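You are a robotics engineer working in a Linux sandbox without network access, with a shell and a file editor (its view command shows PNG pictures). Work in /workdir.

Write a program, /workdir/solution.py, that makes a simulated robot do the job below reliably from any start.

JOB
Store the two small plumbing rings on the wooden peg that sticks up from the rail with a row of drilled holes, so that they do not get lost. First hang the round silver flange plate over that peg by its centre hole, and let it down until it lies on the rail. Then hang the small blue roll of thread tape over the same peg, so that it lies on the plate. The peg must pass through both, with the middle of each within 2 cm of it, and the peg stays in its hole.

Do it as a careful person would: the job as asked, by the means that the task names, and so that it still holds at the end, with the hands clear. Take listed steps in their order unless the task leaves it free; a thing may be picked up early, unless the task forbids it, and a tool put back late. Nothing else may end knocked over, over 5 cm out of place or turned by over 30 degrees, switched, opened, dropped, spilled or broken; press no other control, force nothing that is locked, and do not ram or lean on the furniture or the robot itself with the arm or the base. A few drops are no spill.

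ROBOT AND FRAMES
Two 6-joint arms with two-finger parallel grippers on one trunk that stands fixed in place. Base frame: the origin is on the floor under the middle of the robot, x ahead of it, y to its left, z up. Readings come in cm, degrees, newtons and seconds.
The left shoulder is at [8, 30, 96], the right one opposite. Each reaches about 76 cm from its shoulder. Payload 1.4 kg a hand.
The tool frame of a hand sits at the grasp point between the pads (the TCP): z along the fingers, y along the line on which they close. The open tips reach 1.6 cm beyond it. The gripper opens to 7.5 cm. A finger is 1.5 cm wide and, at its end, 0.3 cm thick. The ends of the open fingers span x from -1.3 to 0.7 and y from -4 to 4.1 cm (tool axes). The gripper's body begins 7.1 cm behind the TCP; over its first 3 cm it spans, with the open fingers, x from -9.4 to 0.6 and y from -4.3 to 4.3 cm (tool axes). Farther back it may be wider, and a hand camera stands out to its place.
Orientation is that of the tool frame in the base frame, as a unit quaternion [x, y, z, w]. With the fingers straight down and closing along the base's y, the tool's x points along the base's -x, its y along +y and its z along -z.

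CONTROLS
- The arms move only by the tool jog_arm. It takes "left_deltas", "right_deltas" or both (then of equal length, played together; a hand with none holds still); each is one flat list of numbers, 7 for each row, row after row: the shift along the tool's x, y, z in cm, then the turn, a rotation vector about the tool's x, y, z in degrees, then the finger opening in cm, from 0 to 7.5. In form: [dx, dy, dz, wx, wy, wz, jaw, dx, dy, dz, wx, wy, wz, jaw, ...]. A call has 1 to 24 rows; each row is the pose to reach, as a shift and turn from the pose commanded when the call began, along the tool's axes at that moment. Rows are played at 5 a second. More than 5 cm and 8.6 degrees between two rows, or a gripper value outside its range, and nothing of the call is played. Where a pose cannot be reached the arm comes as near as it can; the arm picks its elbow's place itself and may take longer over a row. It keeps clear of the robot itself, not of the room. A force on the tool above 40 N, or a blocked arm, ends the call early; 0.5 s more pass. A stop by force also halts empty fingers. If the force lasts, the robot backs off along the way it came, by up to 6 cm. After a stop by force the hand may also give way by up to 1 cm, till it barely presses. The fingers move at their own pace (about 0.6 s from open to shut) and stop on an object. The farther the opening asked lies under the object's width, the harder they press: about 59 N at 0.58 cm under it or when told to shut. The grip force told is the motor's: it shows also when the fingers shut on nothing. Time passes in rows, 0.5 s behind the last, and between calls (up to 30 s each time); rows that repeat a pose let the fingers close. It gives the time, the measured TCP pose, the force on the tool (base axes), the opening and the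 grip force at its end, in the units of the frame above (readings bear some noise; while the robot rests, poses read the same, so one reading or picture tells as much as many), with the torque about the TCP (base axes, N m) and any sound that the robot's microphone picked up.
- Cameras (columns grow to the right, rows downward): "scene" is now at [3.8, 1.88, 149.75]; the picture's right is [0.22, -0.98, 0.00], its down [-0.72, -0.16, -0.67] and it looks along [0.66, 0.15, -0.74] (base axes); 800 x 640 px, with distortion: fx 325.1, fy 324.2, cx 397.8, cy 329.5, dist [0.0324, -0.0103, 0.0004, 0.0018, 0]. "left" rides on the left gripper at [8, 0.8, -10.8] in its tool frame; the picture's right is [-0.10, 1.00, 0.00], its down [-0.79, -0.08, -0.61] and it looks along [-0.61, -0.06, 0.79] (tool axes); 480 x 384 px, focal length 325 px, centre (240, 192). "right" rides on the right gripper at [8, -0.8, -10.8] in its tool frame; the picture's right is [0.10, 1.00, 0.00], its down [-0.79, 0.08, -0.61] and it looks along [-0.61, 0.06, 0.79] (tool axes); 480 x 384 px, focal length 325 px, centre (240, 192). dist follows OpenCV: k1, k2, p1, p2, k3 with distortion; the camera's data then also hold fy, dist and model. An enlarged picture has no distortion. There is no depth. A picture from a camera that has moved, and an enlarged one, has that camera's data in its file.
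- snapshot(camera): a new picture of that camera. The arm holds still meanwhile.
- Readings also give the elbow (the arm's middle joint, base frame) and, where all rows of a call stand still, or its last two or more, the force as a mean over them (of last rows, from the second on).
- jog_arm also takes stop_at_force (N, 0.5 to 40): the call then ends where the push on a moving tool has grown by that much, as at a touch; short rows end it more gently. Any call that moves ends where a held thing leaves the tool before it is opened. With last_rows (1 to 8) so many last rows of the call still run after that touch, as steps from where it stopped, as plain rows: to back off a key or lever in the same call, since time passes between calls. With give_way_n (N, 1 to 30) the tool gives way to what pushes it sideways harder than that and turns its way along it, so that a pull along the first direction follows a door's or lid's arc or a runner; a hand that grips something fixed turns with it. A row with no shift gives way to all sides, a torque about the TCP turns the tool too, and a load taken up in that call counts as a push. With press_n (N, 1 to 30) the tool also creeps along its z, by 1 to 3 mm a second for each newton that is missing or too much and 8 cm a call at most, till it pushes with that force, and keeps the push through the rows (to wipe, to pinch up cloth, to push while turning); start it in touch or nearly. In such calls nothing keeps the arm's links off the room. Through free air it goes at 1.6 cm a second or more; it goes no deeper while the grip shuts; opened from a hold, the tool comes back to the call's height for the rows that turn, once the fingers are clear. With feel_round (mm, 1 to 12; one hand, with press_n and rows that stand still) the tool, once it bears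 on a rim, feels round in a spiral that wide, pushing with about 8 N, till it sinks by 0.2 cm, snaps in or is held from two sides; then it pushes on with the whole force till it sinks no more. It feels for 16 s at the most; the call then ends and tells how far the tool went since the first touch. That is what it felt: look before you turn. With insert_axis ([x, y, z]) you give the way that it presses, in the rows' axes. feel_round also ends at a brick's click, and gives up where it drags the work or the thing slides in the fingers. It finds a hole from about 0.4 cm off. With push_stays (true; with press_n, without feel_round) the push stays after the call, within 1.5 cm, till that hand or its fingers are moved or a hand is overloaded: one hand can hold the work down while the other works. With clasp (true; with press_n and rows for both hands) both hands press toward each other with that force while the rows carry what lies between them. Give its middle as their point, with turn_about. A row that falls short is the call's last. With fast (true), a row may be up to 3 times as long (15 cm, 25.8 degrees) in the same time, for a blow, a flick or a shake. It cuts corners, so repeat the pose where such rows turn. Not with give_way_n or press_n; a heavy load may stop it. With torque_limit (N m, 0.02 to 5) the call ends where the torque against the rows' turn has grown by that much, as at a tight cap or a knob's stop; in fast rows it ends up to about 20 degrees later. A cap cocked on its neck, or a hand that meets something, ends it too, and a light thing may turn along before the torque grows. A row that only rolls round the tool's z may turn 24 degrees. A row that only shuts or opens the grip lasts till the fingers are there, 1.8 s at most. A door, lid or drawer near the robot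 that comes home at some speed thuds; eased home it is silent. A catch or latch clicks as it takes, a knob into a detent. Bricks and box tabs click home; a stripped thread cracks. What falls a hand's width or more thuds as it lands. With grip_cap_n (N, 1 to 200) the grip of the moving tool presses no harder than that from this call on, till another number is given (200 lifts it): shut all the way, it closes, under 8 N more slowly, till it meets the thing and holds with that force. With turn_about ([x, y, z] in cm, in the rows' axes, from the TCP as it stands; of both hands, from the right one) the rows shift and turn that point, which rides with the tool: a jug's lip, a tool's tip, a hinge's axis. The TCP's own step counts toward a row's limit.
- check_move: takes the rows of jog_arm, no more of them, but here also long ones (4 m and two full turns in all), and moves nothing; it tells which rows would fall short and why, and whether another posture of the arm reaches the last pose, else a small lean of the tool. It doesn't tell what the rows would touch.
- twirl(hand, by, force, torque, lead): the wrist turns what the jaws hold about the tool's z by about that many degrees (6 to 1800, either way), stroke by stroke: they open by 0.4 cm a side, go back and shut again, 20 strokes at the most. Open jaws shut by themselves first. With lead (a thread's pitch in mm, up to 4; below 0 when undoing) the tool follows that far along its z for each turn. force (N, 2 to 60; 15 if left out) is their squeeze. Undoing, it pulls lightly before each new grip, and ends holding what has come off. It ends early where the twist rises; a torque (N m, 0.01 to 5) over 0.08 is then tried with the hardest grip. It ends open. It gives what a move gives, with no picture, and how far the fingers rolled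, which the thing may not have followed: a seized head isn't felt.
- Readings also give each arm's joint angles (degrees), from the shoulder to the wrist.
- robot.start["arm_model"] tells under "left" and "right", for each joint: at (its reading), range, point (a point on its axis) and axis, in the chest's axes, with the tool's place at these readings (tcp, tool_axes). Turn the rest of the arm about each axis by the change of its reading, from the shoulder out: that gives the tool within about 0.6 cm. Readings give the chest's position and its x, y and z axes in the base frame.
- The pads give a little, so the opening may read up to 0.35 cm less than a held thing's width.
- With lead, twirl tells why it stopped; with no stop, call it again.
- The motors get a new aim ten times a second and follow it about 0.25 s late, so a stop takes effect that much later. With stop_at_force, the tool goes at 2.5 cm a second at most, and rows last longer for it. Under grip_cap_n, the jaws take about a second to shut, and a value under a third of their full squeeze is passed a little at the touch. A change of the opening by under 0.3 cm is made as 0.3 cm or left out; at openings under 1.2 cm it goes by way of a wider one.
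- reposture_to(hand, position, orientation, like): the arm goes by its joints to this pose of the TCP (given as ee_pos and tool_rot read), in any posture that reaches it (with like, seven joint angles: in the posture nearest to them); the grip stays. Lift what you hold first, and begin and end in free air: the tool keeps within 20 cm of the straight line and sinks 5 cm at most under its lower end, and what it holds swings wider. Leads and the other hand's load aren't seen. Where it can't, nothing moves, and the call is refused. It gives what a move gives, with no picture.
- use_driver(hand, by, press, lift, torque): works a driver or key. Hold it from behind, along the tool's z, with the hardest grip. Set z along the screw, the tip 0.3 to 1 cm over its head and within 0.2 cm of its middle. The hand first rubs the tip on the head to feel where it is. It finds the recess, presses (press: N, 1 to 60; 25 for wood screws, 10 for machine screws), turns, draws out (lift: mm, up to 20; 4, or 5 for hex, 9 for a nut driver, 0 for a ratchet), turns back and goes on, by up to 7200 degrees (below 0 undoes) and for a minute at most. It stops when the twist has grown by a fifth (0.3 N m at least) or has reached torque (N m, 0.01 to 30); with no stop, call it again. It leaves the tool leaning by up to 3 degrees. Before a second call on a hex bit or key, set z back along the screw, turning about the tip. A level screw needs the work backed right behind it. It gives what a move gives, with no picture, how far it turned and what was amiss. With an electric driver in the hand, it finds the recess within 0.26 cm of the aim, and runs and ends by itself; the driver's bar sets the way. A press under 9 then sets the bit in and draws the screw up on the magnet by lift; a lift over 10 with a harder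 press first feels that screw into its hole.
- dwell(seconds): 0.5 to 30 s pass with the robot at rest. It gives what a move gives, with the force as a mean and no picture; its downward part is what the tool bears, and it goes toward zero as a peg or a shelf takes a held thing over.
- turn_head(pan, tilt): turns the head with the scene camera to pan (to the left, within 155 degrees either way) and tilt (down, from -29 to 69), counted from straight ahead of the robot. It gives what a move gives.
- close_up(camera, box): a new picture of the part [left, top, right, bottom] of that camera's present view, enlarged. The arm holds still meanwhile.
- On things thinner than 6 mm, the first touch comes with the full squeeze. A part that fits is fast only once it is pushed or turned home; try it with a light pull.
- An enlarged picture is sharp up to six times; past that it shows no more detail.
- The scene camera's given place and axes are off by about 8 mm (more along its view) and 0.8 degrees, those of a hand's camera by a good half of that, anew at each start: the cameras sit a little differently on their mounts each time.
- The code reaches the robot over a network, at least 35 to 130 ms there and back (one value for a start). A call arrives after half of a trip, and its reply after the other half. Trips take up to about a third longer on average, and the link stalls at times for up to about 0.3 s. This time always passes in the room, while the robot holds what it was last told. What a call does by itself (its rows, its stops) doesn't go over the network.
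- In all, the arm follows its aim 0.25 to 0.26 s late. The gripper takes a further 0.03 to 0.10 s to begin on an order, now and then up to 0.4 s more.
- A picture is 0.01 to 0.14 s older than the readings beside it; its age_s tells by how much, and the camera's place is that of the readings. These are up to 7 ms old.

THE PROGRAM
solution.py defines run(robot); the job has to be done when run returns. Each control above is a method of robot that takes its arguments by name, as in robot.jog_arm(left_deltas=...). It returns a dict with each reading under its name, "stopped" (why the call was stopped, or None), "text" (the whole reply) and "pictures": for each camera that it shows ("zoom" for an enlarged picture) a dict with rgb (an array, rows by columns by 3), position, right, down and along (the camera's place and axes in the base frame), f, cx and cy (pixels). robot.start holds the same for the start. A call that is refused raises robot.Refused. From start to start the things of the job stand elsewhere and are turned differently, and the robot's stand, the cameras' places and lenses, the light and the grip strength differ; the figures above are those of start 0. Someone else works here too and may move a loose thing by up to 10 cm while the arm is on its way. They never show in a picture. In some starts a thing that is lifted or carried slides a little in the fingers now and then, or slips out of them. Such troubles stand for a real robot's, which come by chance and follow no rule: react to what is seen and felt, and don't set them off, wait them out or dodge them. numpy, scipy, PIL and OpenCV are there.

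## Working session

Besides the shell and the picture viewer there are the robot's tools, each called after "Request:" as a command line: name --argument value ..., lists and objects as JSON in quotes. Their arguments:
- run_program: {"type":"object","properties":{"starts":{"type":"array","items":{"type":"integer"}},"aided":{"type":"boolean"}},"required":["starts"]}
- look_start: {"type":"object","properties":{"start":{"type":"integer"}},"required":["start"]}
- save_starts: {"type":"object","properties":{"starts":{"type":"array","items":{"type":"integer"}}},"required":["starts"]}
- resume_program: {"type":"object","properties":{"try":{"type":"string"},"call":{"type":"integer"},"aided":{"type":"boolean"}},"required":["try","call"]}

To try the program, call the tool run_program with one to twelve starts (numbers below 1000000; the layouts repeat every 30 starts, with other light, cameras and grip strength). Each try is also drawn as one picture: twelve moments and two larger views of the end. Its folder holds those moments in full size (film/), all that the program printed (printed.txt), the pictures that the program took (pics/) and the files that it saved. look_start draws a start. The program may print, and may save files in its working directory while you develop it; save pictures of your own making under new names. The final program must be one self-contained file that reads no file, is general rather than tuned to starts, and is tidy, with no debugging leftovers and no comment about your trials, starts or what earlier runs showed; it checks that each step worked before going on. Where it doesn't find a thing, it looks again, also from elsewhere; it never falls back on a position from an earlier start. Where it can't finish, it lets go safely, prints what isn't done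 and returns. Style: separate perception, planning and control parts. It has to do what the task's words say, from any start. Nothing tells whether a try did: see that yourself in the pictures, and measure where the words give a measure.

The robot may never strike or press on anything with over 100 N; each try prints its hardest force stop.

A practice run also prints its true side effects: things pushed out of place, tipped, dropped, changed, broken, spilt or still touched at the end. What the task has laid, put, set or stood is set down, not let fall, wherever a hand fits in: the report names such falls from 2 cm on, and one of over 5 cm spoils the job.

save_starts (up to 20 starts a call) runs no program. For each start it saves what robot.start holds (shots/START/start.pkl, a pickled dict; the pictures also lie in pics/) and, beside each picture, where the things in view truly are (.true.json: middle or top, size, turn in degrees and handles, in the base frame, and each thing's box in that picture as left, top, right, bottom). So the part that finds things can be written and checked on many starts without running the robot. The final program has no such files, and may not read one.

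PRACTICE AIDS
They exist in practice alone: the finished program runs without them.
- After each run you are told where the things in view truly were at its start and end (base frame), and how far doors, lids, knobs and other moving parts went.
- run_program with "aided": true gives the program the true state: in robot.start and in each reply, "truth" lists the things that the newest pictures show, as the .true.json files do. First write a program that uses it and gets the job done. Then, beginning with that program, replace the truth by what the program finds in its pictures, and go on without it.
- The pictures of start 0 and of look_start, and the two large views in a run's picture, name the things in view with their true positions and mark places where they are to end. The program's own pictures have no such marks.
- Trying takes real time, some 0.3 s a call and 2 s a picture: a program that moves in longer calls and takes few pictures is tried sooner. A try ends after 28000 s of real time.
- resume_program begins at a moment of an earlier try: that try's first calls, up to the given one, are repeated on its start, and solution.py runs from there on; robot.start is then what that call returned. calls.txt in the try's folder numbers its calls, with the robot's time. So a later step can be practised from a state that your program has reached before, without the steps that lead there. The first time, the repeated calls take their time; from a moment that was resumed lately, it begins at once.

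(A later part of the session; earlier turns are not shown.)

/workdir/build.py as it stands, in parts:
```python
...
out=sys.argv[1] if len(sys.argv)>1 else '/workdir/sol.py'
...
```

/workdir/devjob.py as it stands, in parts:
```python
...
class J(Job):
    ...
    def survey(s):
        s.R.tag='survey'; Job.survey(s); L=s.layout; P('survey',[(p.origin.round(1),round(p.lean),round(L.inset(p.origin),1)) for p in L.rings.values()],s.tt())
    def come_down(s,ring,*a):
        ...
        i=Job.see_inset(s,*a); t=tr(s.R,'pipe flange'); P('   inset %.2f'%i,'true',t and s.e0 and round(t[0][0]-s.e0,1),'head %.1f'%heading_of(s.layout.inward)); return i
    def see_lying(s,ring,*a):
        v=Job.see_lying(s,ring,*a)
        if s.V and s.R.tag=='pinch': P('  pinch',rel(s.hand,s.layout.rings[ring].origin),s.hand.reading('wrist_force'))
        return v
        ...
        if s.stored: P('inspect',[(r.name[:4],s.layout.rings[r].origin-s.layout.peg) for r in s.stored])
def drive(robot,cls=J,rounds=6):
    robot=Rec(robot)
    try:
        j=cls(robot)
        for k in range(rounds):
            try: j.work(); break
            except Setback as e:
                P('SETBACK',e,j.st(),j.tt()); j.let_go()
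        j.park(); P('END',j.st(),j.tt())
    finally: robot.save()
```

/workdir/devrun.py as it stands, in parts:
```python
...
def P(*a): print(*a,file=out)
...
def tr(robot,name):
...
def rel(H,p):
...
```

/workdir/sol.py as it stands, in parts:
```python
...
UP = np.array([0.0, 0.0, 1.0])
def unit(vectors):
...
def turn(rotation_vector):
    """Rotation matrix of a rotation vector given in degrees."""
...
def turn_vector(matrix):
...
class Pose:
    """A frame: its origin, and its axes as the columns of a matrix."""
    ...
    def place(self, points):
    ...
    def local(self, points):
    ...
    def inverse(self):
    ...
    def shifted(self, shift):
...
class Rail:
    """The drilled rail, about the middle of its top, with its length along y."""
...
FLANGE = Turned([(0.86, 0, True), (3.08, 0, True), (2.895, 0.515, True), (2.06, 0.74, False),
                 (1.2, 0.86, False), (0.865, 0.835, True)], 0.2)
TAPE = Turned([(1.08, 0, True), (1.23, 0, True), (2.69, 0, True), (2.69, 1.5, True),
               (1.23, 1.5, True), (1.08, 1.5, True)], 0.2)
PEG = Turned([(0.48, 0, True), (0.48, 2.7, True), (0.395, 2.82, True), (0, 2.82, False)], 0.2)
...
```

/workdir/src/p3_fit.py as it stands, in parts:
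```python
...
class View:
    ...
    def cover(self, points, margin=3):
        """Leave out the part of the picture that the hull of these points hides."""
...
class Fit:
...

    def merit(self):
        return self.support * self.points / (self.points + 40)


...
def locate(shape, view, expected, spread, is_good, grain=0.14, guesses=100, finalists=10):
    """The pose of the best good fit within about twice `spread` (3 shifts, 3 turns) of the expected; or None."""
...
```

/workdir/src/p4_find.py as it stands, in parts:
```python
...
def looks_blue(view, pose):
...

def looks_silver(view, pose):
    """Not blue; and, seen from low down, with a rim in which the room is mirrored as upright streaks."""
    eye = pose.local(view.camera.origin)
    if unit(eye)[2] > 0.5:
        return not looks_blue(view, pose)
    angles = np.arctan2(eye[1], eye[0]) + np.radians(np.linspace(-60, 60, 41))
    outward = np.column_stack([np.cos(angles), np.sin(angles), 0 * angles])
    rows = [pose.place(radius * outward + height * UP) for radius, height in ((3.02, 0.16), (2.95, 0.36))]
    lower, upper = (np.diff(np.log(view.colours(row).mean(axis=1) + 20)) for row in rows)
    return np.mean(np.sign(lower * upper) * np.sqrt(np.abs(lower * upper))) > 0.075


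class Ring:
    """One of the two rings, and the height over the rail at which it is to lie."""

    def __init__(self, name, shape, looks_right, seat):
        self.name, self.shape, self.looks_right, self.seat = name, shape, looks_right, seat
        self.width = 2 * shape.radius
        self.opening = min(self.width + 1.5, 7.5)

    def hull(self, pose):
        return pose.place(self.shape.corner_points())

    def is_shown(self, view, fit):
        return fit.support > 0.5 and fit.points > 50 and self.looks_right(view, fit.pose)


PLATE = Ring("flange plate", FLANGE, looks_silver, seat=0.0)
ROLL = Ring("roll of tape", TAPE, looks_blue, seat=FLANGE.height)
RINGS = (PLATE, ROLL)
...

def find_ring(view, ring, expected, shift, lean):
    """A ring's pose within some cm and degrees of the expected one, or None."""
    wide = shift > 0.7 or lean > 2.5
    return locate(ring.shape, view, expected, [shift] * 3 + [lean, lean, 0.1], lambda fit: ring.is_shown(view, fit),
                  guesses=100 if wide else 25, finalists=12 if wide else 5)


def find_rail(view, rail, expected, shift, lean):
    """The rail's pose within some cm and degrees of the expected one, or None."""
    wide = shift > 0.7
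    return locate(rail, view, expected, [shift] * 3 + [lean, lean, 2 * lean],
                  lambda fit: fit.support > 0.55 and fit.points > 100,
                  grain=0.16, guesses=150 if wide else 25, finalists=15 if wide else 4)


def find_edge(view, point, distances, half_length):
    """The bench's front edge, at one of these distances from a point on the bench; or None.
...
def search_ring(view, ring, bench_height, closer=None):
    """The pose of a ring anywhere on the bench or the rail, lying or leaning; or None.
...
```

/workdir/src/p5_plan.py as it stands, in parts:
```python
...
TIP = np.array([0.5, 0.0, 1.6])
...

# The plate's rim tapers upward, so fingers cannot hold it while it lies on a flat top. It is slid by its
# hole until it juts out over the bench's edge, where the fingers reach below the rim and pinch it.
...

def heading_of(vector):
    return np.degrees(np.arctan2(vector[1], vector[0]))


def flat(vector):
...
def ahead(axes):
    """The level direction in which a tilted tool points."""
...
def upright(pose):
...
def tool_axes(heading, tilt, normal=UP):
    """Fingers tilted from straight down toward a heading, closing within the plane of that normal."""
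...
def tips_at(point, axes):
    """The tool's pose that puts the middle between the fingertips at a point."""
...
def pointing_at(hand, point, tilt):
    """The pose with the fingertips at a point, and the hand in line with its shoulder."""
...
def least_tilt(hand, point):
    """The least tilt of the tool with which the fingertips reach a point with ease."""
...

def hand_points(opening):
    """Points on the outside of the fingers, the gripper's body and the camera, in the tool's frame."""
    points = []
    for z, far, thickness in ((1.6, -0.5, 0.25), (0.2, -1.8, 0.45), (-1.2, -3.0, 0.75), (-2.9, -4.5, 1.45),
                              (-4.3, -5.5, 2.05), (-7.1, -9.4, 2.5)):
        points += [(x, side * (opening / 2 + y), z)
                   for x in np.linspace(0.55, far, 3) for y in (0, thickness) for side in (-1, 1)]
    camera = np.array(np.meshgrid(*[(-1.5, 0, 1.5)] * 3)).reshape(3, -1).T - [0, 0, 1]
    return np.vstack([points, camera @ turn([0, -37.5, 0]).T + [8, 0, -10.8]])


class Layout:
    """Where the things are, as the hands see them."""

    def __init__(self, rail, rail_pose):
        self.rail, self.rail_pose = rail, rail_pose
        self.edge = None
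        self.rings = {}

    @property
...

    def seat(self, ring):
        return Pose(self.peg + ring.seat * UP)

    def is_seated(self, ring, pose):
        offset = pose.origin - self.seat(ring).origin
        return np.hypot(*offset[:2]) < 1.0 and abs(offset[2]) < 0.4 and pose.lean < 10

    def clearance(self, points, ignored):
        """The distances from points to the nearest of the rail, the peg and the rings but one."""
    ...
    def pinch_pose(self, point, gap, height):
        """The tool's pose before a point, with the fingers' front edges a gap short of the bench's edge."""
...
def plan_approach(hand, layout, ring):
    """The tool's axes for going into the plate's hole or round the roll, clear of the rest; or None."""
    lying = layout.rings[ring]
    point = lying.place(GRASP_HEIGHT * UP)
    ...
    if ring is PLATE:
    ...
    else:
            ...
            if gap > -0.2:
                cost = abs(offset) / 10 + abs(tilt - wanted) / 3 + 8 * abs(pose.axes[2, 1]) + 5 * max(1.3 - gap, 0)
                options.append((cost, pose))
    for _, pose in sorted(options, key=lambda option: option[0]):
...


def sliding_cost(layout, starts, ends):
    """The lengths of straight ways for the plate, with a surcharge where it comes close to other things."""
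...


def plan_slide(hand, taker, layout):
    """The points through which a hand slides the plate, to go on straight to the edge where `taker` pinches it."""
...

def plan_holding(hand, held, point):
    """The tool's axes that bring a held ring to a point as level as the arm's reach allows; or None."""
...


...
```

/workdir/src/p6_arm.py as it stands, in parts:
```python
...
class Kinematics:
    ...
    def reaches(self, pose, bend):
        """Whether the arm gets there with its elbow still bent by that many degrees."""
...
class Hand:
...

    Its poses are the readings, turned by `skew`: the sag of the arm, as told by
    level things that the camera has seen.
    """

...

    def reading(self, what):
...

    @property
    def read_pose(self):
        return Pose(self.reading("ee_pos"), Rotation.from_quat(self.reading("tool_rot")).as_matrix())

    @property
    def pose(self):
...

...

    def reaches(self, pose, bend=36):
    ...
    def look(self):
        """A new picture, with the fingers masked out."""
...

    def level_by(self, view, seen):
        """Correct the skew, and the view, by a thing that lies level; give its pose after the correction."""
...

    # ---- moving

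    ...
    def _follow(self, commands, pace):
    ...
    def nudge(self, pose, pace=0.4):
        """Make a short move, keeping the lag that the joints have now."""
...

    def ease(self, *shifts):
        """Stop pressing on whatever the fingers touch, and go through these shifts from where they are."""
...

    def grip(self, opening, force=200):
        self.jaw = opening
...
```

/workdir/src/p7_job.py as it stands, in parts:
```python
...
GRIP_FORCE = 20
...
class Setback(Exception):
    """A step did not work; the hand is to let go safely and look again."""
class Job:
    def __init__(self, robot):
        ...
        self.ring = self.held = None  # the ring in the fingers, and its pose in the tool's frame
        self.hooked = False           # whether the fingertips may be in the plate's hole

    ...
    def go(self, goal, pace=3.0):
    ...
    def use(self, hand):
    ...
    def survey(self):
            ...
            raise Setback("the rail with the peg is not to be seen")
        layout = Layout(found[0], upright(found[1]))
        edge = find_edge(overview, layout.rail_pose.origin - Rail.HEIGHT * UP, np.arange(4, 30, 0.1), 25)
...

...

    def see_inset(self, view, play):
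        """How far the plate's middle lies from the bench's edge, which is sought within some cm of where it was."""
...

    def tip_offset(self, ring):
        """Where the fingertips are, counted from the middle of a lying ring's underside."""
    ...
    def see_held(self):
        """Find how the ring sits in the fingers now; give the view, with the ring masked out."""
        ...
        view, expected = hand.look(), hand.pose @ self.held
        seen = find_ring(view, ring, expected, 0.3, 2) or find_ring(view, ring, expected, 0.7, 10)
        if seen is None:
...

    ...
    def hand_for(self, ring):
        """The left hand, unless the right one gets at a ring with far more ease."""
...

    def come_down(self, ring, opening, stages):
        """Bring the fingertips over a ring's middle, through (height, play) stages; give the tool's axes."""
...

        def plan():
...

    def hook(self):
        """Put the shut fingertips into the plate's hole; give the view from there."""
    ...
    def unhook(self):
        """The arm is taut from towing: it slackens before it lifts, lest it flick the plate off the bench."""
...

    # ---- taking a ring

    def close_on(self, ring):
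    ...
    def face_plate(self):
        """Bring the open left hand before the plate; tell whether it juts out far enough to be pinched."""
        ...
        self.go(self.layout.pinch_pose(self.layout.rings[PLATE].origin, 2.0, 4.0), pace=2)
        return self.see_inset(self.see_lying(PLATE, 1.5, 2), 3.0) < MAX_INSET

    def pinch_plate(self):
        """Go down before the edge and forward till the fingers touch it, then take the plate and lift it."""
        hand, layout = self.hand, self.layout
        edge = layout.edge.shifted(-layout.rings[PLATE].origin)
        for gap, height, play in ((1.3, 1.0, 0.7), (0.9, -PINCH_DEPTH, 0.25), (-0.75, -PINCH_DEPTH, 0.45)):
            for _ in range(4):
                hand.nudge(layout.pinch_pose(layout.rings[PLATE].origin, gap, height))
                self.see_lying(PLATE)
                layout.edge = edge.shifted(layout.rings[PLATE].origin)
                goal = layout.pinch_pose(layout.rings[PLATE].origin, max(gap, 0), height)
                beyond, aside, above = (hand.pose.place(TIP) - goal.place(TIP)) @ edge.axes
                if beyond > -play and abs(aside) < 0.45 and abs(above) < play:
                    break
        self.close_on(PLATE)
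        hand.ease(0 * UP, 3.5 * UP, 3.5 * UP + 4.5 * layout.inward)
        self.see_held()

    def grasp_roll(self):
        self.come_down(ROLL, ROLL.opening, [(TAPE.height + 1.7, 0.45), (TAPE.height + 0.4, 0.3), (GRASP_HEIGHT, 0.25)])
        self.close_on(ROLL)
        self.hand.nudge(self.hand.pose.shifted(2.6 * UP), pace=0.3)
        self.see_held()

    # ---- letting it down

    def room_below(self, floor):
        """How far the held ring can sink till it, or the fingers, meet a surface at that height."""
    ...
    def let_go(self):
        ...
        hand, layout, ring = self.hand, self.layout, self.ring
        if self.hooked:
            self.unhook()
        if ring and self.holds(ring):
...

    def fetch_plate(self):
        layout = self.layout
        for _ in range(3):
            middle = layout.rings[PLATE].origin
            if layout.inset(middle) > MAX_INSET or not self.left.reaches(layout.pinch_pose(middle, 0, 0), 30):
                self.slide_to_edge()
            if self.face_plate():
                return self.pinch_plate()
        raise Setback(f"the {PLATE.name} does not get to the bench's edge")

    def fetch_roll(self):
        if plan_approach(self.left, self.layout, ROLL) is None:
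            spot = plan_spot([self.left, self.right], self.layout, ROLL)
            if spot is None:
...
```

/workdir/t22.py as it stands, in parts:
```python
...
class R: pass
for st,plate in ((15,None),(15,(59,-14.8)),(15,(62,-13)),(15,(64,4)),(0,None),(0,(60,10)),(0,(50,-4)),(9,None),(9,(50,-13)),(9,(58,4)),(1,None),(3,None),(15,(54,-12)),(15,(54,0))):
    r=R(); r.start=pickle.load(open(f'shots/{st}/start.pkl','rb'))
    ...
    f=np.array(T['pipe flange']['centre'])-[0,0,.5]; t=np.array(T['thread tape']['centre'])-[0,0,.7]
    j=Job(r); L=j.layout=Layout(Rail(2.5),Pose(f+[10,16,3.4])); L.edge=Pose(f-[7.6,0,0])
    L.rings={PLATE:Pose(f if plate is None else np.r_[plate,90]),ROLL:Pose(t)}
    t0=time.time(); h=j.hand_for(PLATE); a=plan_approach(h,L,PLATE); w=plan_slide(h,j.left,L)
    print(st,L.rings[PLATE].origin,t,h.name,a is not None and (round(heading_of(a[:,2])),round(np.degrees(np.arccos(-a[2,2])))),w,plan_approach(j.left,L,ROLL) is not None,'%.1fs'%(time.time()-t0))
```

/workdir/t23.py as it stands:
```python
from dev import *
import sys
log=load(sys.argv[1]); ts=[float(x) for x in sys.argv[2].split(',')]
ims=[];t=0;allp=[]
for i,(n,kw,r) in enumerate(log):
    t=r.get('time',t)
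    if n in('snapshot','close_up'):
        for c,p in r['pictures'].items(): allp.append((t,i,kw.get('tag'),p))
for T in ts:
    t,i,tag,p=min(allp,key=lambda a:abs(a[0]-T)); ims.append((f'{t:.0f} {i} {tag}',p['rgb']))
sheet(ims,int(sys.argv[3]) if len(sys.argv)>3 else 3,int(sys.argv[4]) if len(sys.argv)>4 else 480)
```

```bash
cd /workdir
python - <<'EOF'
def sub(p,a,b,new):
    s=open(p).read(); i=s.index(a); j=s.index(b,i) if b else len(s); open(p,'w').write(s[:i]+new+s[j:])
def rep(p,a,b):
    s=open(p).read(); assert a in s,a; open(p,'w').write(s.replace(a,b))
p='/workdir/src/p4_find.py'
sub(p,'def looks_silver','class Ring','''def looks_silver(view, pose):
    """Not blue, and not seen edge-on, where any straight line would pass for the plate."""
    return unit(pose.local(view.camera.origin))[2] > 0.2 and not looks_blue(view, pose)


''')
rep(p,'return fit.support > 0.5 and fit.points > 50 and self.looks_right(view, fit.pose)','return fit.is_sound and self.looks_right(view, fit.pose)')
sub(p,'def find_ring','def find_rail','''def find_ring(view, ring, expected, shift, lean):
    """A ring's pose within some cm and degrees of the expected one, or None."""
    return locate(ring.shape, view, expected, [shift] * 3 + [lean, lean, 0.1], lambda fit: ring.is_shown(view, fit),
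                  guesses=100, finalists=12)


def track_ring(view, ring, expected, shift, lean):
    """The same for a ring that was seen there a moment ago, so that its edges alone decide."""
    return locate(ring.shape, view, expected, [shift] * 3 + [lean, lean, 0.1], lambda fit: fit.is_sound,
                  guesses=25 if lean < 3 else 100, finalists=5 if lean < 3 else 12)


''')
p='/workdir/src/p3_fit.py'
rep(p,'''    def merit(self):''','''    @property
    def is_sound(self):
        return self.support > 0.5 and self.points > 50

    def merit(self):''')
p='/workdir/src/p6_arm.py'
sub(p,'    def level_by','    # ---- moving','''    def align(self, view, seen, true_axes):
        """Correct the skew, and the view, by a thing whose axes are known; give its pose after the correction."""
        skew = true_axes @ seen.axes.T @ self.skew
        if np.linalg.norm(turn_vector(skew)) > 10:
            return seen
        self.skew = skew
        relative, view.camera = view.camera.inverse() @ seen, self.pose @ self.mount
        return view.camera @ relative

''')
sub(p,'    def ease','    def grip','''    def push(self, *shifts):
        """Take the command through these shifts from where it is, whatever the fingers touch."""
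        return self._follow([self.command.shifted(shift) for shift in shifts], 0.5)

    def ease(self, *shifts):
        """Stop pressing on whatever the fingers touch, and go through these shifts from where they are."""
        return self._follow([self.read_pose.shifted(shift) for shift in shifts], 0.4)

''')
rep(p,'''the sag of the arm, as told by
    level things that the camera has seen.''','''the sag of the arm, as told by
    things of known orientation that the camera has seen.''')
p='/workdir/src/p5_plan.py'
sub(p,"# The plate's rim",'def heading_of','''# The plate's rim tapers upward, so fingers cannot hold it while it lies on a flat top. It is raked to the
# bench's edge until it juts out, where the fingers reach below the rim and pinch it. Where the left hand
# cannot rake it from its place, it is first towed by its hole.
INSET = 0.8          # of the plate's middle from the edge, with which it still lies firm
MAX_INSET = 1.15     # farther in, the fingers would squeeze the plate away
SAFE_INSET = 3.2     # farther out, towing would tip the plate
SLIDE_TILT = 36      # of the tool, which lets the hand's camera see the plate well
RAKE_OPENING = 3.0
RAKE_BEYOND = 3.7    # how far beyond the plate's middle the fingertips come down
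PINCH_TILT = 43      # of the tool, which sets the front edges of the fingers upright
FINGER_FRONT = 0.75  # how far these edges then stand ahead of the fingertips
PINCH_DEPTH = 1.05   # of the fingertips below the plate
GRASP_HEIGHT = 0.45  # of the fingertips over the roll's underside


''')
sub(p,'def hand_points','class Layout','''def hand_points(opening):
    """Points on the outside of the fingers, the gripper's body and the camera, in the tool's frame."""
    levels = [-7.1, -4.3, -2.9, -1.2, 0.2, 1.6]
    points = []
    for z in np.linspace(-7.1, 1.6, 14):
        far = np.interp(z, levels, [-9.4, -5.5, -4.5, -3.0, -1.8, -0.5])
        thickness = np.interp(z, levels, [2.5, 2.05, 1.45, 0.75, 0.45, 0.25])
        points += [(x, side * (opening / 2 + y), z)
                   for x in np.linspace(0.55, far, 4) for y in (0, thickness) for side in (-1, 1)]
    camera = np.array(np.meshgrid(*[(-1.5, 0, 1.5)] * 3)).reshape(3, -1).T - [0, 0, 1]
    return np.vstack([points, camera @ turn([0, -37.5, 0]).T + [8, 0, -10.8]])


''')
rep(p,'''    def seat(self, ring):''','''    def shift(self, shift):
        """Move all of it, as when a hand sees one of its things a little off."""
        self.rail_pose, self.edge = self.rail_pose.shifted(shift), self.edge.shifted(shift)
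        self.rings = {ring: pose.shifted(shift) for ring, pose in self.rings.items()}

    def seat(self, ring):''')
rep(p,'''    def __init__(self, rail, rail_pose):
        self.rail, self.rail_pose = rail, rail_pose
        self.edge = None
''','''    def __init__(self, rail, rail_pose, edge):
        self.rail, self.rail_pose, self.edge = rail, rail_pose, edge
''')
rep(p,"+ 5 * max(1.3 - gap, 0)\n","\n                cost += 4 * max(1.3 - gap, 0) + 10 * max(0.3 - gap, 0)\n")
rep(p,"8 * abs(pose.axes[2, 1]) \n","8 * abs(pose.axes[2, 1])\n")
sub(p,'def sliding_cost','def plan_holding','''def crowding(layout, starts, ends):
    """How far, on average, other things come into the room that the plate needs on straight ways."""
    points = np.linspace(*np.broadcast_arrays(starts, ends), 20)
    points[..., 2] = layout.bench_height
    return np.maximum(FLANGE.radius + 1.0 - layout.clearance(points, PLATE), 0).mean(axis=0)


def plan_rake(hand, layout, middle, margin=0):
    """The tool's axes with which a hand rakes the plate from there to where it can pinch it; or None.

    `margin` is how many degrees of the elbow's bend are to be kept in reserve.
    """
    square, points = heading_of(layout.inward), hand_points(RAKE_OPENING)
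    radial = heading_of(middle - hand.kinematics.shoulder)
    for tilt in range(SLIDE_TILT, 45, 4):
        for offset in (0, 10, 20, 30):
            axes = tool_axes(square + np.sign(radial - square) * offset, tilt)
            pose = tips_at(middle + RAKE_BEYOND * ahead(axes), axes)
            slot = middle - (layout.inset(middle) - INSET) / (ahead(axes) @ layout.inward) * ahead(axes)
            if (crowding(layout, middle, slot) < 0.3 - margin / 25
                    and layout.clearance(pose.place(points), PLATE).min() > 0.6 + margin / 10
                    and hand.reaches(pose.shifted(UP), 38 + margin)
                    and hand.reaches(layout.pinch_pose(slot, -4.5, 3), 30 + margin)):
                return axes
    return None


def plan_tow(hand, raker, layout):
    """The points through which a hand tows the plate to where `raker` can go on with it; or None."""
    def cost(starts, ends):
        return np.linalg.norm(ends - starts, axis=-1) * (1 + 6 * crowding(layout, starts, ends))

    start, inward, along = layout.rings[PLATE].origin, layout.inward, layout.edge.axes[:, 1]
    inset = layout.inset(start)
    detours = np.array([start + depth * inward + side * along for side in np.arange(-9, 9.1, 1.5)
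                        for depth in np.arange(-9, 4.6, 1.5) if depth == side == 0 or inset + depth > SAFE_INSET])
    first_legs = cost(start, detours) + 1.0 * np.any(detours != start, axis=1)
    options = []
    for side in range(-20, 21):
        goal = start + side * along + (SAFE_INSET - inset) * inward
        costs = first_legs + cost(detours, goal)
        options.append((costs.min(), [point for point in (detours[costs.argmin()], goal) if np.any(point != start)]))
    for _, way in sorted(options, key=lambda option: option[0]):
        if (all(hand.reaches(pointing_at(hand, point, 46)) for point in way)
                and plan_rake(raker, layout, way[-1] + 0.7 * inward, margin=5) is not None):
            return way
    return None


''')
p='/workdir/src/p7_job.py'
rep(p,"        self.hooked = False           # whether the fingertips may be in the plate's hole","        self.pulling = False          # whether the fingertips may be down in or behind the plate")
sub(p,'        layout = Layout(found','    def see_inset','''        rail, rail_pose = found[0], upright(found[1])
        edge = find_edge(overview, rail_pose.origin - Rail.HEIGHT * UP, np.arange(4, 30, 0.1), 25)
        if edge is None:
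            raise Setback("the bench's edge is not to be seen")
        self.layout = layout = Layout(rail, rail_pose, edge)
        for ring in RINGS:
            pose = search_ring(overview, ring, layout.bench_height, self.head.look)
            if pose is not None:
                layout.rings[ring] = pose if pose.lean > 10 else Pose(pose.origin)
        self.inspect(1.5, 2.5)

    def see_rail(self, view, shift, lean):
        layout = self.layout
        for ring in self.stored:
            view.cover(ring.hull(layout.seat(ring)))
        seen = find_rail(view, layout.rail, layout.rail_pose, shift, lean)
        if seen is None:
            raise Setback("the rail is not where it was")
        seen = self.hand.align(view, seen, layout.rail_pose.axes)
        layout.shift(seen.place(layout.rail.peg_foot) - layout.peg)

    def inspect(self, shift, lean):
        """Look at the peg from close by, and note which rings lie in their places on it."""
        hand, layout = self.hand, self.layout
        pose = pointing_at(hand, layout.peg + (PEG.height + 2) * UP, 47)
        self.go(pose.shifted(-7 * ahead(pose.axes)))
        self.see_rail(hand.look(), shift, lean)
        view, self.stored = hand.look(), []
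        for ring in RINGS[::-1]:
            seen = find_ring(view, ring, layout.seat(ring), 0.4, 1.5)
            if seen is not None and layout.is_seated(ring, seen):
                layout.rings[ring] = seen
                self.stored.append(ring)
                view.cover(ring.hull(seen))

    def see_lying(self, ring, anew=False):
        """Find a ring near where it was; give the view, with the ring masked out."""
        layout, view, expected = self.layout, self.hand.look(), self.layout.rings[ring]
        seen = find_ring(view, ring, expected, 1.5, 2) if anew else track_ring(view, ring, expected, 0.6, 1.2)
        seen = seen or find_ring(view, ring, expected, 1.5, 12)
        if seen is None:
            raise Setback(f"the {ring.name} is not where it was")
        if not self.pulling:
            if seen.lean < 7:
                seen = self.hand.align(view, seen, upright(seen).axes)
            if np.linalg.norm(seen.origin - expected.origin) < 2.5:
                layout.shift(seen.origin - expected.origin)
        layout.rings[ring] = seen
        view.cover(ring.hull(seen))
        return view

''')
rep(p,"seen = find_ring(view, ring, expected, 0.3, 2) or find_ring(view, ring, expected, 0.7, 10)","seen = track_ring(view, ring, expected, 0.2, 1.5) or track_ring(view, ring, expected, 0.7, 10)")
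sub(p,'    def come_down','    # ---- taking a ring','''    def come_down(self, ring, opening, plan, stages, beyond=0.0):
        """Bring the fingertips over a ring, or some way beyond its middle, through (height, play) stages.

        `plan` gives the tool's axes for that, or None. The axes that were used are returned.
        """
        def planned():
            axes = plan()
            if axes is None:
                raise Setback(f"there is no way to the {ring.name}")
            return axes

        def aim(height):
            return self.layout.rings[ring].place(height * UP) + beyond * ahead(axes)

        hand, axes = self.hand, planned()
        hand.grip(opening, GRIP_FORCE)
        self.go(tips_at(aim(4.5) - 2 * ahead(axes), axes))
        self.see_lying(ring, anew=True)
        axes = planned()
        for height, play in stages:
            for _ in range(4):
                hand.nudge(tips_at(aim(height), axes))
                self.see_lying(ring)
                miss = (hand.pose.place(TIP) - aim(height)) @ self.layout.rings[ring].axes
                if np.linalg.norm(flat(miss)) < play and miss[2] < play + 0.3:
                    break
        if np.linalg.norm(flat(miss)) > 0.7 or miss[2] > 0.7:
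            raise Setback(f"the fingers do not get to the {ring.name}")
        return axes

    # ---- sliding the plate to the edge

    def press_down(self):
        """Press the fingertips lightly on what the plate lies on; give the view from there."""
        self.pulling = True
        normal = self.layout.rings[PLATE].axes[:, 2]
        self.hand.push(-(self.tip_offset(PLATE)[2] + 1.0) * normal)
        return self.see_lying(PLATE)

    def pull(self, shift, axes):
        """Move the fingertips, and the plate with them, by a level shift; give the view from there."""
        hand, layout = self.hand, self.layout
        before, sink = hand.pose.place(TIP), max(self.tip_offset(PLATE)[2] - 0.3, 0)
        hand.nudge(tips_at(before + flat(shift) - 2 * sink * UP, axes), pace=0.5)
        layout.rings[PLATE] = layout.rings[PLATE].shifted(flat(hand.pose.place(TIP) - before))
        return self.see_lying(PLATE)

    def slacken(self):
        """The arm is taut from pulling: it slackens before it lifts, lest it flick the plate off the bench."""
        inward = self.layout.inward
        self.hand.ease(0.2 * inward)
        self.hand.push(0.3 * inward + 3.5 * UP)
        self.pulling = False

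    def tow_plate(self):
        """Put the shut fingertips into the plate's hole, and tow it to where it can be raked."""
        self.use(self.hand_for(PLATE))
        hand, layout = self.hand, self.layout

        def check_hold():
            offset = self.tip_offset(PLATE)
            if np.linalg.norm(flat(offset)) > 1.0 or offset[2] > 0.75:
                raise Setback(f"the fingers are not in the hole of the {PLATE.name}")

        self.come_down(PLATE, 0, lambda: plan_approach(hand, layout, PLATE), [(2.4, 0.4), (1.3, 0.25)])
        way = plan_tow(hand, self.left, layout)
        if way is None:
            raise Setback(f"there is no way to the bench's edge for the {PLATE.name}")
        self.press_down()
        check_hold()
        for point in way:
            axes = pointing_at(hand, point, max(SLIDE_TILT, least_tilt(hand, point))).axes
            for _ in range(4):
                self.pull(point - layout.rings[PLATE].origin, axes)
                check_hold()
                if np.linalg.norm(flat(point - layout.rings[PLATE].origin)) < 0.8:
                    break
        self.slacken()

    def rake_plate(self):
        """Put the fingertips down behind the plate, and draw it out in ever shorter steps till it juts out."""
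        self.use(self.left)
        hand, layout = self.hand, self.layout
        axes = self.come_down(PLATE, RAKE_OPENING, lambda: plan_rake(hand, layout, layout.rings[PLATE].origin),
                              [(1.5, 0.4)], RAKE_BEYOND)
        self.press_down()
        rest = layout.inset(layout.rings[PLATE].origin) - INSET
        step, play = max(rest - 2.0, 1.0), 2.5
        for _ in range(12):
            view = self.pull(-step / (ahead(axes) @ layout.inward) * ahead(axes), hand.pose.axes)
            offset = self.tip_offset(PLATE)
            if np.linalg.norm(flat(offset)) < 2.2:
                raise Setback(f"the fingers have slid over the {PLATE.name}")
            rest = self.see_inset(view, play) - INSET
            if rest < 0.2:
                break
            slack = max(np.linalg.norm(flat(offset)) - 3.1, 0)
            step, play = slack + max(rest - 1.0, min(rest - 0.05, 0.6)), 0.8
        self.slacken()

''')
rep(p,"self.see_inset(self.see_lying(PLATE, 1.5, 2), 3.0)","self.see_inset(self.see_lying(PLATE, anew=True), 2.0)")
sub(p,'    def pinch_plate','    def grasp_roll','''    def pinch_plate(self):
        """Go down before the edge and forward till the fingers touch it, then take the plate and lift it."""
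        hand, layout = self.hand, self.layout

        def miss(gap, height):
            return layout.pinch_pose(layout.rings[PLATE].origin, gap, height).place(TIP) - hand.pose.place(TIP)

        for height, play in ((1.0, 0.8), (0.5 - PINCH_DEPTH, 0.3)):
            for _ in range(4):
                hand.nudge(layout.pinch_pose(layout.rings[PLATE].origin, 1.3, height))
                self.see_lying(PLATE)
                if np.abs(miss(1.3, height)[1:]).max() < play:
                    break
        way = [flat(miss(-0.8, 0))]
        for _ in range(4):
            hand.push(*way)
            self.see_lying(PLATE)
            fix = miss(0, -PINCH_DEPTH)
            if np.all(np.abs(fix @ layout.edge.axes) < [0.4, 0.5, 0.35]):
                break
            way = [fix - 2 * layout.inward, fix]
        self.close_on(PLATE)
        hand.ease(0 * UP, 3.5 * UP, 3.5 * UP + 4.5 * layout.inward)
        self.see_held()

''')
rep(p,"        self.come_down(ROLL, ROLL.opening, [(TAPE.height + 1.7, 0.45), (TAPE.height + 0.4, 0.3), (GRASP_HEIGHT, 0.25)])",
"""        self.come_down(ROLL, ROLL.opening, lambda: plan_approach(self.hand, self.layout, ROLL),
                       [(TAPE.height + 1.7, 0.45), (TAPE.height + 0.4, 0.3), (GRASP_HEIGHT, 0.25)])""")
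rep(p,"""        if self.hooked:
            self.unhook()""","""        if self.pulling:
            self.slacken()""")
sub(p,'    def fetch_plate','    def fetch_roll','''    def fetch_plate(self):
        layout = self.layout
        for _ in range(4):
            middle = layout.rings[PLATE].origin
            if layout.inset(middle) > MAX_INSET or not self.left.reaches(layout.pinch_pose(middle, 0, 0), 30):
                if not layout.lies_on_bench(PLATE) or plan_rake(self.left, layout, middle, margin=3) is None:
                    self.tow_plate()
                self.rake_plate()
            if self.face_plate():
                return self.pinch_plate()
        raise Setback(f"the {PLATE.name} does not get to the bench's edge")

''')
p='/workdir/src/p5_plan.py'
rep(p,'''    def is_seated(self''','''    def lies_on_bench(self, ring):
        return self.rings[ring].lean < 10 and self.rings[ring].origin[2] < self.bench_height + 1.0

    def is_seated(self''')
p='/workdir/devjob.py'
sub(p,'    def hook','    def see_inset','''    def press_down(s):
        try: return Job.press_down(s)
        finally: P(' press',rel(s.hand,s.layout.rings[PLATE].origin),s.hand.reading('wrist_force'))
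    def pull(s,shift,axes):
        s.R.tag='tow'
        try: return Job.pull(s,shift,axes)
        finally: s.V and P('  pull',shift[:2],rel(s.hand,s.layout.rings[PLATE].origin),s.hand.reading('wrist_force'),tr(s.R,'pipe flange'))
''')
rep(p,'''    def see_lying(s,ring,*a):
        v=Job.see_lying(s,ring,*a)''','''    def see_lying(s,ring,*a,**k):
        v=Job.see_lying(s,ring,*a,**k)''')
rep(p,"round(L.inset(p.origin),1)","round(float(L.inset(p.origin)),1)")
rep(p,"rounds=6","rounds=4")
EOF
python build.py
python - <<'EOF'
s=open('/workdir/t22.py').read()
s=s.replace("Pose(f+[10,16,3.4])); L.edge=Pose(f-[7.6,0,0])","Pose(f+[10,16,3.4]),Pose(f-[7.6,0,0]))").replace("w=plan_slide(h,j.left,L)","k=plan_rake(j.left,L,L.rings[PLATE].origin,3); w=plan_tow(h,j.left,L) if k is None else None; k=k if w is None else plan_rake(j.left,L,w[-1]); w=(w,k is not None and (round(heading_of(k[:,2])),round(np.degrees(np.arccos(-k[2,2])))))").replace(",(15,(54,0))",",(15,(54,0)),(4,None),(8,None),(25,None),(9,(48.7,-5)),(15,(53.7,-3))")
open('/workdir/t22.py','w').write(s)
EOF
python t22.py
```

```text
15 [60. -5. 90.] [56.1 10.2 90. ] right (25, 36) ([array([55.6, -2. , 90. ])], (-10, 44)) True 2.1s
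15 [ 59.  -14.8  90. ] [56.1 10.2 90. ] right (16, 36) ([array([55.6, -1.8, 90. ])], (-10, 44)) True 6.5s
15 [ 62. -13.  90.] [56.1 10.2 90. ] right (17, 36) ([array([55.6, -2. , 90. ])], (-10, 44)) True 4.0s
15 [64.  4. 90.] [56.1 10.2 90. ] left (-24, 44) ([array([55.6,  3. , 90. ])], (0, 40)) True 1.4s
0 [55.  5. 90.] [64.5  5.8 90. ] left (-27, 36) (None, (0, 36)) True 0.6s
0 [60. 10. 90.] [64.5  5.8 90. ] left (-20, 36) ([array([58.5, 10. , 90. ]), array([50.6, 10. , 90. ])], (0, 36)) True 0.5s
0 [50. -4. 90.] [64.5  5.8 90. ] left (-38, 36) (None, (-20, 36)) True 0.5s
9 [55. -5. 90.] [51.2  5.9 90. ] left (-36, 38) ([array([50.6, -5. , 90. ])], (-10, 40)) True 0.5s
9 [ 50. -13.  90.] [51.2  5.9 90. ] left (-44, 40) ([array([50.6, -8. , 90. ])], (-10, 44)) True 2.2s
9 [58.  4. 90.] [51.2  5.9 90. ] left (-27, 36) ([array([56.5,  1. , 90. ]), array([50.6, -2. , 90. ])], (-10, 36)) True 0.3s
1 [60.  5. 90.] [57.2 12.4 90. ] left (-25, 36) (None, (-10, 44)) True 0.4s
3 [60.  0. 90.] [60.9  9.9 90. ] left (-29, 40) ([array([55.6,  0. , 90. ])], (-20, 40)) True 0.9s
15 [ 54. -12.  90.] [56.1 10.2 90. ] left (-41, 44) ([array([55.6, -2. , 90. ])], (-10, 44)) True 3.6s
15 [54.  0. 90.] [56.1 10.2 90. ] left (-32, 36) (None, (-10, 40)) True 0.3s
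4 [55.  0. 90.] [50.7 11.8 90. ] left (-31, 36) (None, (-20, 40)) True 0.2s
8 [55.  0. 90.] [53.4  8.7 90. ] left (-31, 36) (None, (-20, 40)) True 0.3s
25 [55. -5. 90.] [57.4  4.  90. ] left (-36, 38) ([array([50.6, -5. , 90. ])], (-10, 40)) True 0.4s
9 [48.7 -5.  90. ] [51.2  5.9 90. ] left (-39, 36) (None, (-20, 36)) True 0.2s
15 [53.7 -3.  90. ] [56.1 10.2 90. ] left (-35, 36) (None, (-10, 44)) True 0.3s
```

Request:
run_program --starts '[45,34]' --aided true

```text
start 45: the program ran to its end; ended at 184 s after 121 calls; force stops 0; side effects: none; picture: runs/029_start45/film.png
truly, at the start (base frame, cm): pipe flange middle [60.0, -5.0, 90.5], turned 0.0 degrees; fitter's bench top top [98.0, -5.0, 90.0], turned 90.0 degrees; thread tape middle [56.1, 10.2, 90.7], turned 42.0 degrees; shelf pin middle [60.0, -30.0, 90.8], turned 178.0 degrees; sanding disc middle [60.5, 22.0, 90.1], turned 0.0 degrees; wood glue bottle middle [63.0, 37.0, 98.4], turned 60.0 degrees; shelf pin middle [64.3, -22.4, 90.8], turned -163.0 degrees; hardware tray middle [66.0, -35.0, 91.5], turned 90.0 degrees; cup hinge middle [67.5, -27.3, 91.1], turned -177.0 degrees; cup hinge middle [67.4, -35.4, 91.1], turned -171.0 degrees; shelf pin middle [68.3, -22.5, 90.8], turned -171.0 degrees; sanding disc middle [63.0, 51.0, 90.1], turned 0.0 degrees; shelf pin middle [71.7, -22.4, 90.8], turned -165.0 degrees; joining peg middle [70.0, 13.5, 93.7], turned 0.0 degrees; dowelled rail middle [70.0, 11.0, 91.7], turned 90.0 degrees; cabinet knob middle [71.2, -46.8, 91.7], turned 110.0 degrees
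truly, at the end (base frame, cm): pipe flange middle [70.2, 13.7, 93.8], turned -11.0 degrees; fitter's bench top top [98.0, -5.0, 90.0], turned 90.0 degrees; thread tape middle [70.3, 13.6, 95.1], turned 49.0 degrees; shelf pin middle [60.0, -30.0, 90.8], turned 178.0 degrees; wood glue bottle middle [63.0, 37.0, 98.4], turned 60.0 degrees; sanding disc middle [60.5, 22.0, 90.1], turned 0.0 degrees; cabinet knob middle [62.3, -42.0, 91.7], turned 65.0 degrees; shelf pin middle [64.3, -22.4, 90.8], turned -163.0 degrees; hardware tray middle [66.0, -35.0, 91.5], turned 90.0 degrees; cabinet knob middle [61.7, -46.8, 91.7], turned 70.0 degrees; cup hinge middle [67.5, -27.3, 91.1], turned -177.0 degrees; cup hinge middle [67.4, -35.4, 91.1], turned -171.0 degrees; shelf pin middle [68.3, -22.5, 90.8], turned -171.0 degrees; cabinet knob middle [66.8, -42.4, 91.7], turned 93.0 degrees; sanding disc middle [63.0, 51.0, 90.1], turned 0.0 degrees; cabinet knob middle [66.4, -47.1, 91.7], turned 84.0 degrees
truly, parts that move: hinge stile screw slides from 0 (shut) to 14 (open) mm: 0 at the start, 0 to 0 on the way, 0 at the end

start 34: the program ran to its end; ended at 156 s after 90 calls; force stops 0; side effects: none; picture: runs/029_start34/film.png
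truly, at the start (base frame, cm): pipe flange middle [55.0, 0.0, 90.5], turned 0.0 degrees; fitter's bench top top [93.0, 0.0, 90.0], turned 90.0 degrees; thread tape middle [50.7, 11.8, 90.7], turned 128.0 degrees; sanding disc middle [55.5, 27.0, 90.1], turned 0.0 degrees; shelf pin middle [55.0, -25.0, 90.8], turned 178.0 degrees; cabinet knob middle [57.3, -37.0, 91.7], turned 65.0 degrees; hardware tray middle [61.0, -30.0, 91.5], turned 90.0 degrees; wood glue bottle middle [58.0, 42.0, 98.4], turned 60.0 degrees; shelf pin middle [59.3, -17.4, 90.8], turned -163.0 degrees; cabinet knob middle [61.8, -37.4, 91.7], turned 93.0 degrees; cup hinge middle [62.4, -30.4, 91.1], turned -171.0 degrees; cup hinge middle [62.5, -22.3, 91.1], turned -177.0 degrees; shelf pin middle [63.3, -17.5, 90.8], turned -171.0 degrees; cabinet knob middle [65.8, -37.3, 91.7], turned 95.0 degrees; joining peg middle [65.0, 18.5, 93.7], turned 0.0 degrees; dowelled rail middle [65.0, 16.0, 91.7], turned 90.0 degrees
truly, at the end (base frame, cm): pipe flange middle [52.9, 0.7, 90.5], turned 0.0 degrees; fitter's bench top top [93.0, 0.0, 90.0], turned 90.0 degrees; thread tape middle [50.7, 11.8, 90.7], turned 128.0 degrees; shelf pin middle [55.0, -25.0, 90.8], turned 178.0 degrees; sanding disc middle [55.5, 27.0, 90.1], turned 0.0 degrees; cabinet knob middle [57.3, -37.0, 91.7], turned 65.0 degrees; hardware tray middle [61.0, -30.0, 91.5], turned 90.0 degrees; shelf pin middle [59.3, -17.4, 90.8], turned -163.0 degrees; cabinet knob middle [61.8, -37.4, 91.7], turned 93.0 degrees; cup hinge middle [62.4, -30.4, 91.1], turned -171.0 degrees; cup hinge middle [62.5, -22.3, 91.1], turned -177.0 degrees; joining peg middle [65.0, 18.5, 93.7], turned 0.0 degrees; shelf pin middle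 [63.3, -17.5, 90.8], turned -171.0 degrees; dowelled rail middle [65.0, 16.0, 91.7], turned 90.0 degrees; cabinet knob middle [65.8, -37.3, 91.7], turned 95.0 degrees; shelf pin middle [66.7, -17.4, 90.8], turned -165.0 degrees
truly, parts that move: hinge stile screw slides from 0 (shut) to 14 (open) mm: 0 at the start, 0 to 0 on the way, 0 at the end
```

```bash
cd /workdir; for d in runs/029*; do echo $d; cat $d/dbg.txt | cut -c1-170; done
```

```text
runs/029_start34
survey [(array([55.2,  0. , 90.1]), 0, 7.7), (array([50.6, 11.9, 90.4]), 0, 3.0)] [55.0, 0.0, 90.5] [50.7, 11.8, 90.7]
 down flan 3 [ 3.77 -0.02  1.59] l t24 tr[41. -0.] op3.01 0.1N el40
 press [ 3.8  -0.01  0.25] [3.2, -3.7, 6.8]
  pull [-4.83  0.9 ] [2.79 0.21 0.25] [6.4, -3.8, 3.0] ([53.5, 0.4, 90.5], 0)
SETBACK the bench's edge is not where it was l t30 tr[45. -2.] op3.01 0.0N el70 [53.5, 0.4, 90.5] [50.7, 11.8, 90.7]
survey [(array([53.6,  0.4, 90.1]), 0, 6.1), (array([50.6, 11.8, 90.5]), 0, 3.1)] [53.5, 0.4, 90.5] [50.7, 11.8, 90.7]
 down flan 3 [3.79 0.15 0.9 ] l t62 tr[40.  0.] op2.98 0.0N el46
 press [3.89 0.16 0.3 ] [6.6, -5.1, 5.8]
  pull [-3.35  0.03] [2.63 0.23 0.33] [6.3, -4.0, 1.6] ([53.1, 0.6, 90.5], 0)
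SETBACK the bench's edge is not where it was l t67 tr[44. -1.] op2.98 0.4N el64 [53.1, 0.6, 90.5] [50.7, 11.8, 90.7]
survey [(array([53. ,  0.6, 90.1]), 0, 5.5), (array([50.6, 11.8, 90.5]), 0, 3.0)] [52.9, 0.7, 90.5] [50.7, 11.8, 90.7]
 down flan 3 [ 3.78 -0.09  1.81] l t99 tr[37. -0.] op2.94 0.0N el39
 press [3.71 0.01 0.3 ] [3.7, -2.6, 7.8]
  pull [-2.71  0.5 ] [3.6  0.12 0.39] [7.1, -3.3, 3.3] ([52.9, 0.7, 90.5], 0)
SETBACK the bench's edge is not where it was l t104 tr[42. -2.] op2.94 0.1N el61 [52.9, 0.7, 90.5] [50.7, 11.8, 90.7]
survey [(array([53. ,  0.6, 90.1]), 0, 5.5), (array([50.6, 11.8, 90.5]), 0, 3.0)] [52.9, 0.7, 90.5] [50.7, 11.8, 90.7]
 down flan 3 [ 3.83 -0.01  1.91] l t139 tr[37. -0.] op3.01 0.1N el40
 press [3.8  0.05 0.3 ] [-0.9, -0.1, 5.2]
  pull [-2.72  0.5 ] [3.82 0.14 0.35] [9.8, -4.0, 3.5] ([52.9, 0.7, 90.5], 0)
SETBACK the bench's edge is not where it was l t144 tr[42. -2.] op3.01 0.0N el62 [52.9, 0.7, 90.5] [50.7, 11.8, 90.7]
END l t156 tr[25.  0.] op7.49 0.2N el91 [52.9, 0.7, 90.5] [50.7, 11.8, 90.7]
runs/029_start45
survey [(array([60.1, -5.2, 90. ]), 0, 7.9), (array([56.1, 10. , 90.4]), 0, 3.6)] [60.0, -5.0, 90.5] [56.1, 10.2, 90.7]
 down flan 6 [-0.03 -0.19  1.12] r t38 tr[40.  0.] op0.0 4.5N el42
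 press [ 0.36 -0.14  0.75] [5.7, 2.9, 3.4]
  pull [-5.08  2.95] [-0.2   0.12  0.3 ] [5.4, 0.7, 3.6] ([58.1, -2.6, 90.5], 0)
  pull [-2.36  0.51] [-0.32  0.12  0.36] [6.0, 2.8, 3.1] ([56.1, -1.8, 90.5], 0)
 down flan 3 [ 3.78 -0.17  1.95] l t69 tr[45. -1.] op3.11 0.1N el38
 press [ 3.83 -0.2   0.25] [3.2, -3.0, 4.9]
  pull [-1.    0.19] [ 3.82 -0.17  0.26] [5.4, -3.8, 4.7] ([55.8, -1.7, 90.5], 0)
   inset 3.44 true 3.4 head -1.0
  pull [-2.36  0.46] [2.93 0.01 0.27] [6.4, -3.5, 2.9] ([55.3, -1.7, 90.5], 0)
   inset 3.22 true 2.9 head 1.5
  pull [-1.42  0.28] [2.72 0.19 0.26] [6.3, -3.2, 2.5] ([54.1, -1.6, 90.5], 0)
   inset 1.91 true 1.7 head 3.0
  pull [-0.61  0.12] [2.73 0.18 0.26] [6.6, -3.0, 2.5] ([53.3, -1.5, 90.5], 0)
   inset 0.95 true 0.9 head 2.5
   inset 0.95 true 0.9 head 0.5
  pinch [-3.22 -0.36  1.17] [3.1, -3.8, 0.1]
  pinch [-3.11 -0.09  0.01] [2.0, -2.3, 2.4]
  pinch [-2.96 -0.12 -0.03] [-1.1, -0.4, 1.0]
  pinch [-3.08 -0.02 -0.46] [-0.1, 0.2, 2.0]
  pinch [-1.68  0.07 -0.62] [-6.7, 4.7, 0.5]
  pinch [-1.65 -0.06 -1.01] [-8.4, 5.1, 0.9]
pinched [-1.48  0.01 -1.14] l t112 tr[42.  1.] op5.92 18.8N el42 [57.7, -1.6, 94.5]1 [56.1, 10.2, 90.7]
  both [-6.89  1.7   4.34] true [-7.    1.8   4.17] 13 lean 13 l t117 tr[54.  1.] op5.92 18.6N el85
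  both [-0.07 -0.    5.41] true [-0.2   0.1   5.37] 15 lean 15 l t122 tr[57.  1.] op5.92 19.1N el57
  both [0.01 0.1  4.34] true [-0.2   0.2   4.37] 14 lean 14 l t124 tr[56.  2.] op5.92 18.8N el57
  both [0.08 0.12 3.52] true [-0.2   0.2   3.47] 14 lean 13 l t126 tr[56.  2.] op5.92 18.6N el58
  both [-0.04  0.19  2.21] true [-0.2   0.2   2.17] 14 lean 14 l t128 tr[56.  2.] op5.92 18.6N el61
  both [0.16 0.16 1.74] true [-0.1   0.3   1.77] 15 lean 14 l t130 tr[56.  1.] op5.92 19.3N el62
inspect [('flan', array([ 0.22,  0.17, -0.08]))]
 down roll 5 [-0.04 -0.15  0.45] l t152 tr[50. -0.] op6.79 0.0N el98
  both [-7.11  1.44  5.49] true [-7.3   1.5   5.35] 6 lean 8 l t162 tr[56. -0.] op5.28 20.8N el78
  both [-0.24 -0.19  5.73] true [-0.4  -0.1   5.75] 7 lean 9 l t166 tr[57. -0.] op5.28 20.9N el44
  both [-0.02 -0.03  4.43] true [-0.1   0.    4.35] 6 lean 9 l t168 tr[56. -0.] op5.28 20.5N el44
  both [-0.08  0.13  2.09] true [-0.2   0.2   2.05] 5 lean 9 l t170 tr[54. -0.] op5.28 21.0N el48
  both [0.1  0.04 1.1 ] true [0.2  0.1  1.05] 6 lean 10 l t172 tr[56. -0.] op5.28 20.7N el54
inspect [('roll', array([0.39, 0.05, 0.9 ]))]
END l t184 tr[25. -0.] op6.89 0.1N el93 [70.2, 13.7, 93.8] [70.3, 13.6, 95.1]
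```

```bash
cd /workdir; python t23.py 029_start34 24,28,102 3 480; cp pics/m.png pics/m1.png; python t23.py 029_start45 78,81,84 3 480; python -c "
import cv2,numpy as np
cv2.imwrite('pics/m.png',np.vstack([cv2.imread('pics/m1.png'),cv2.imread('pics/m.png')]))"
```

```text
(no output)
```

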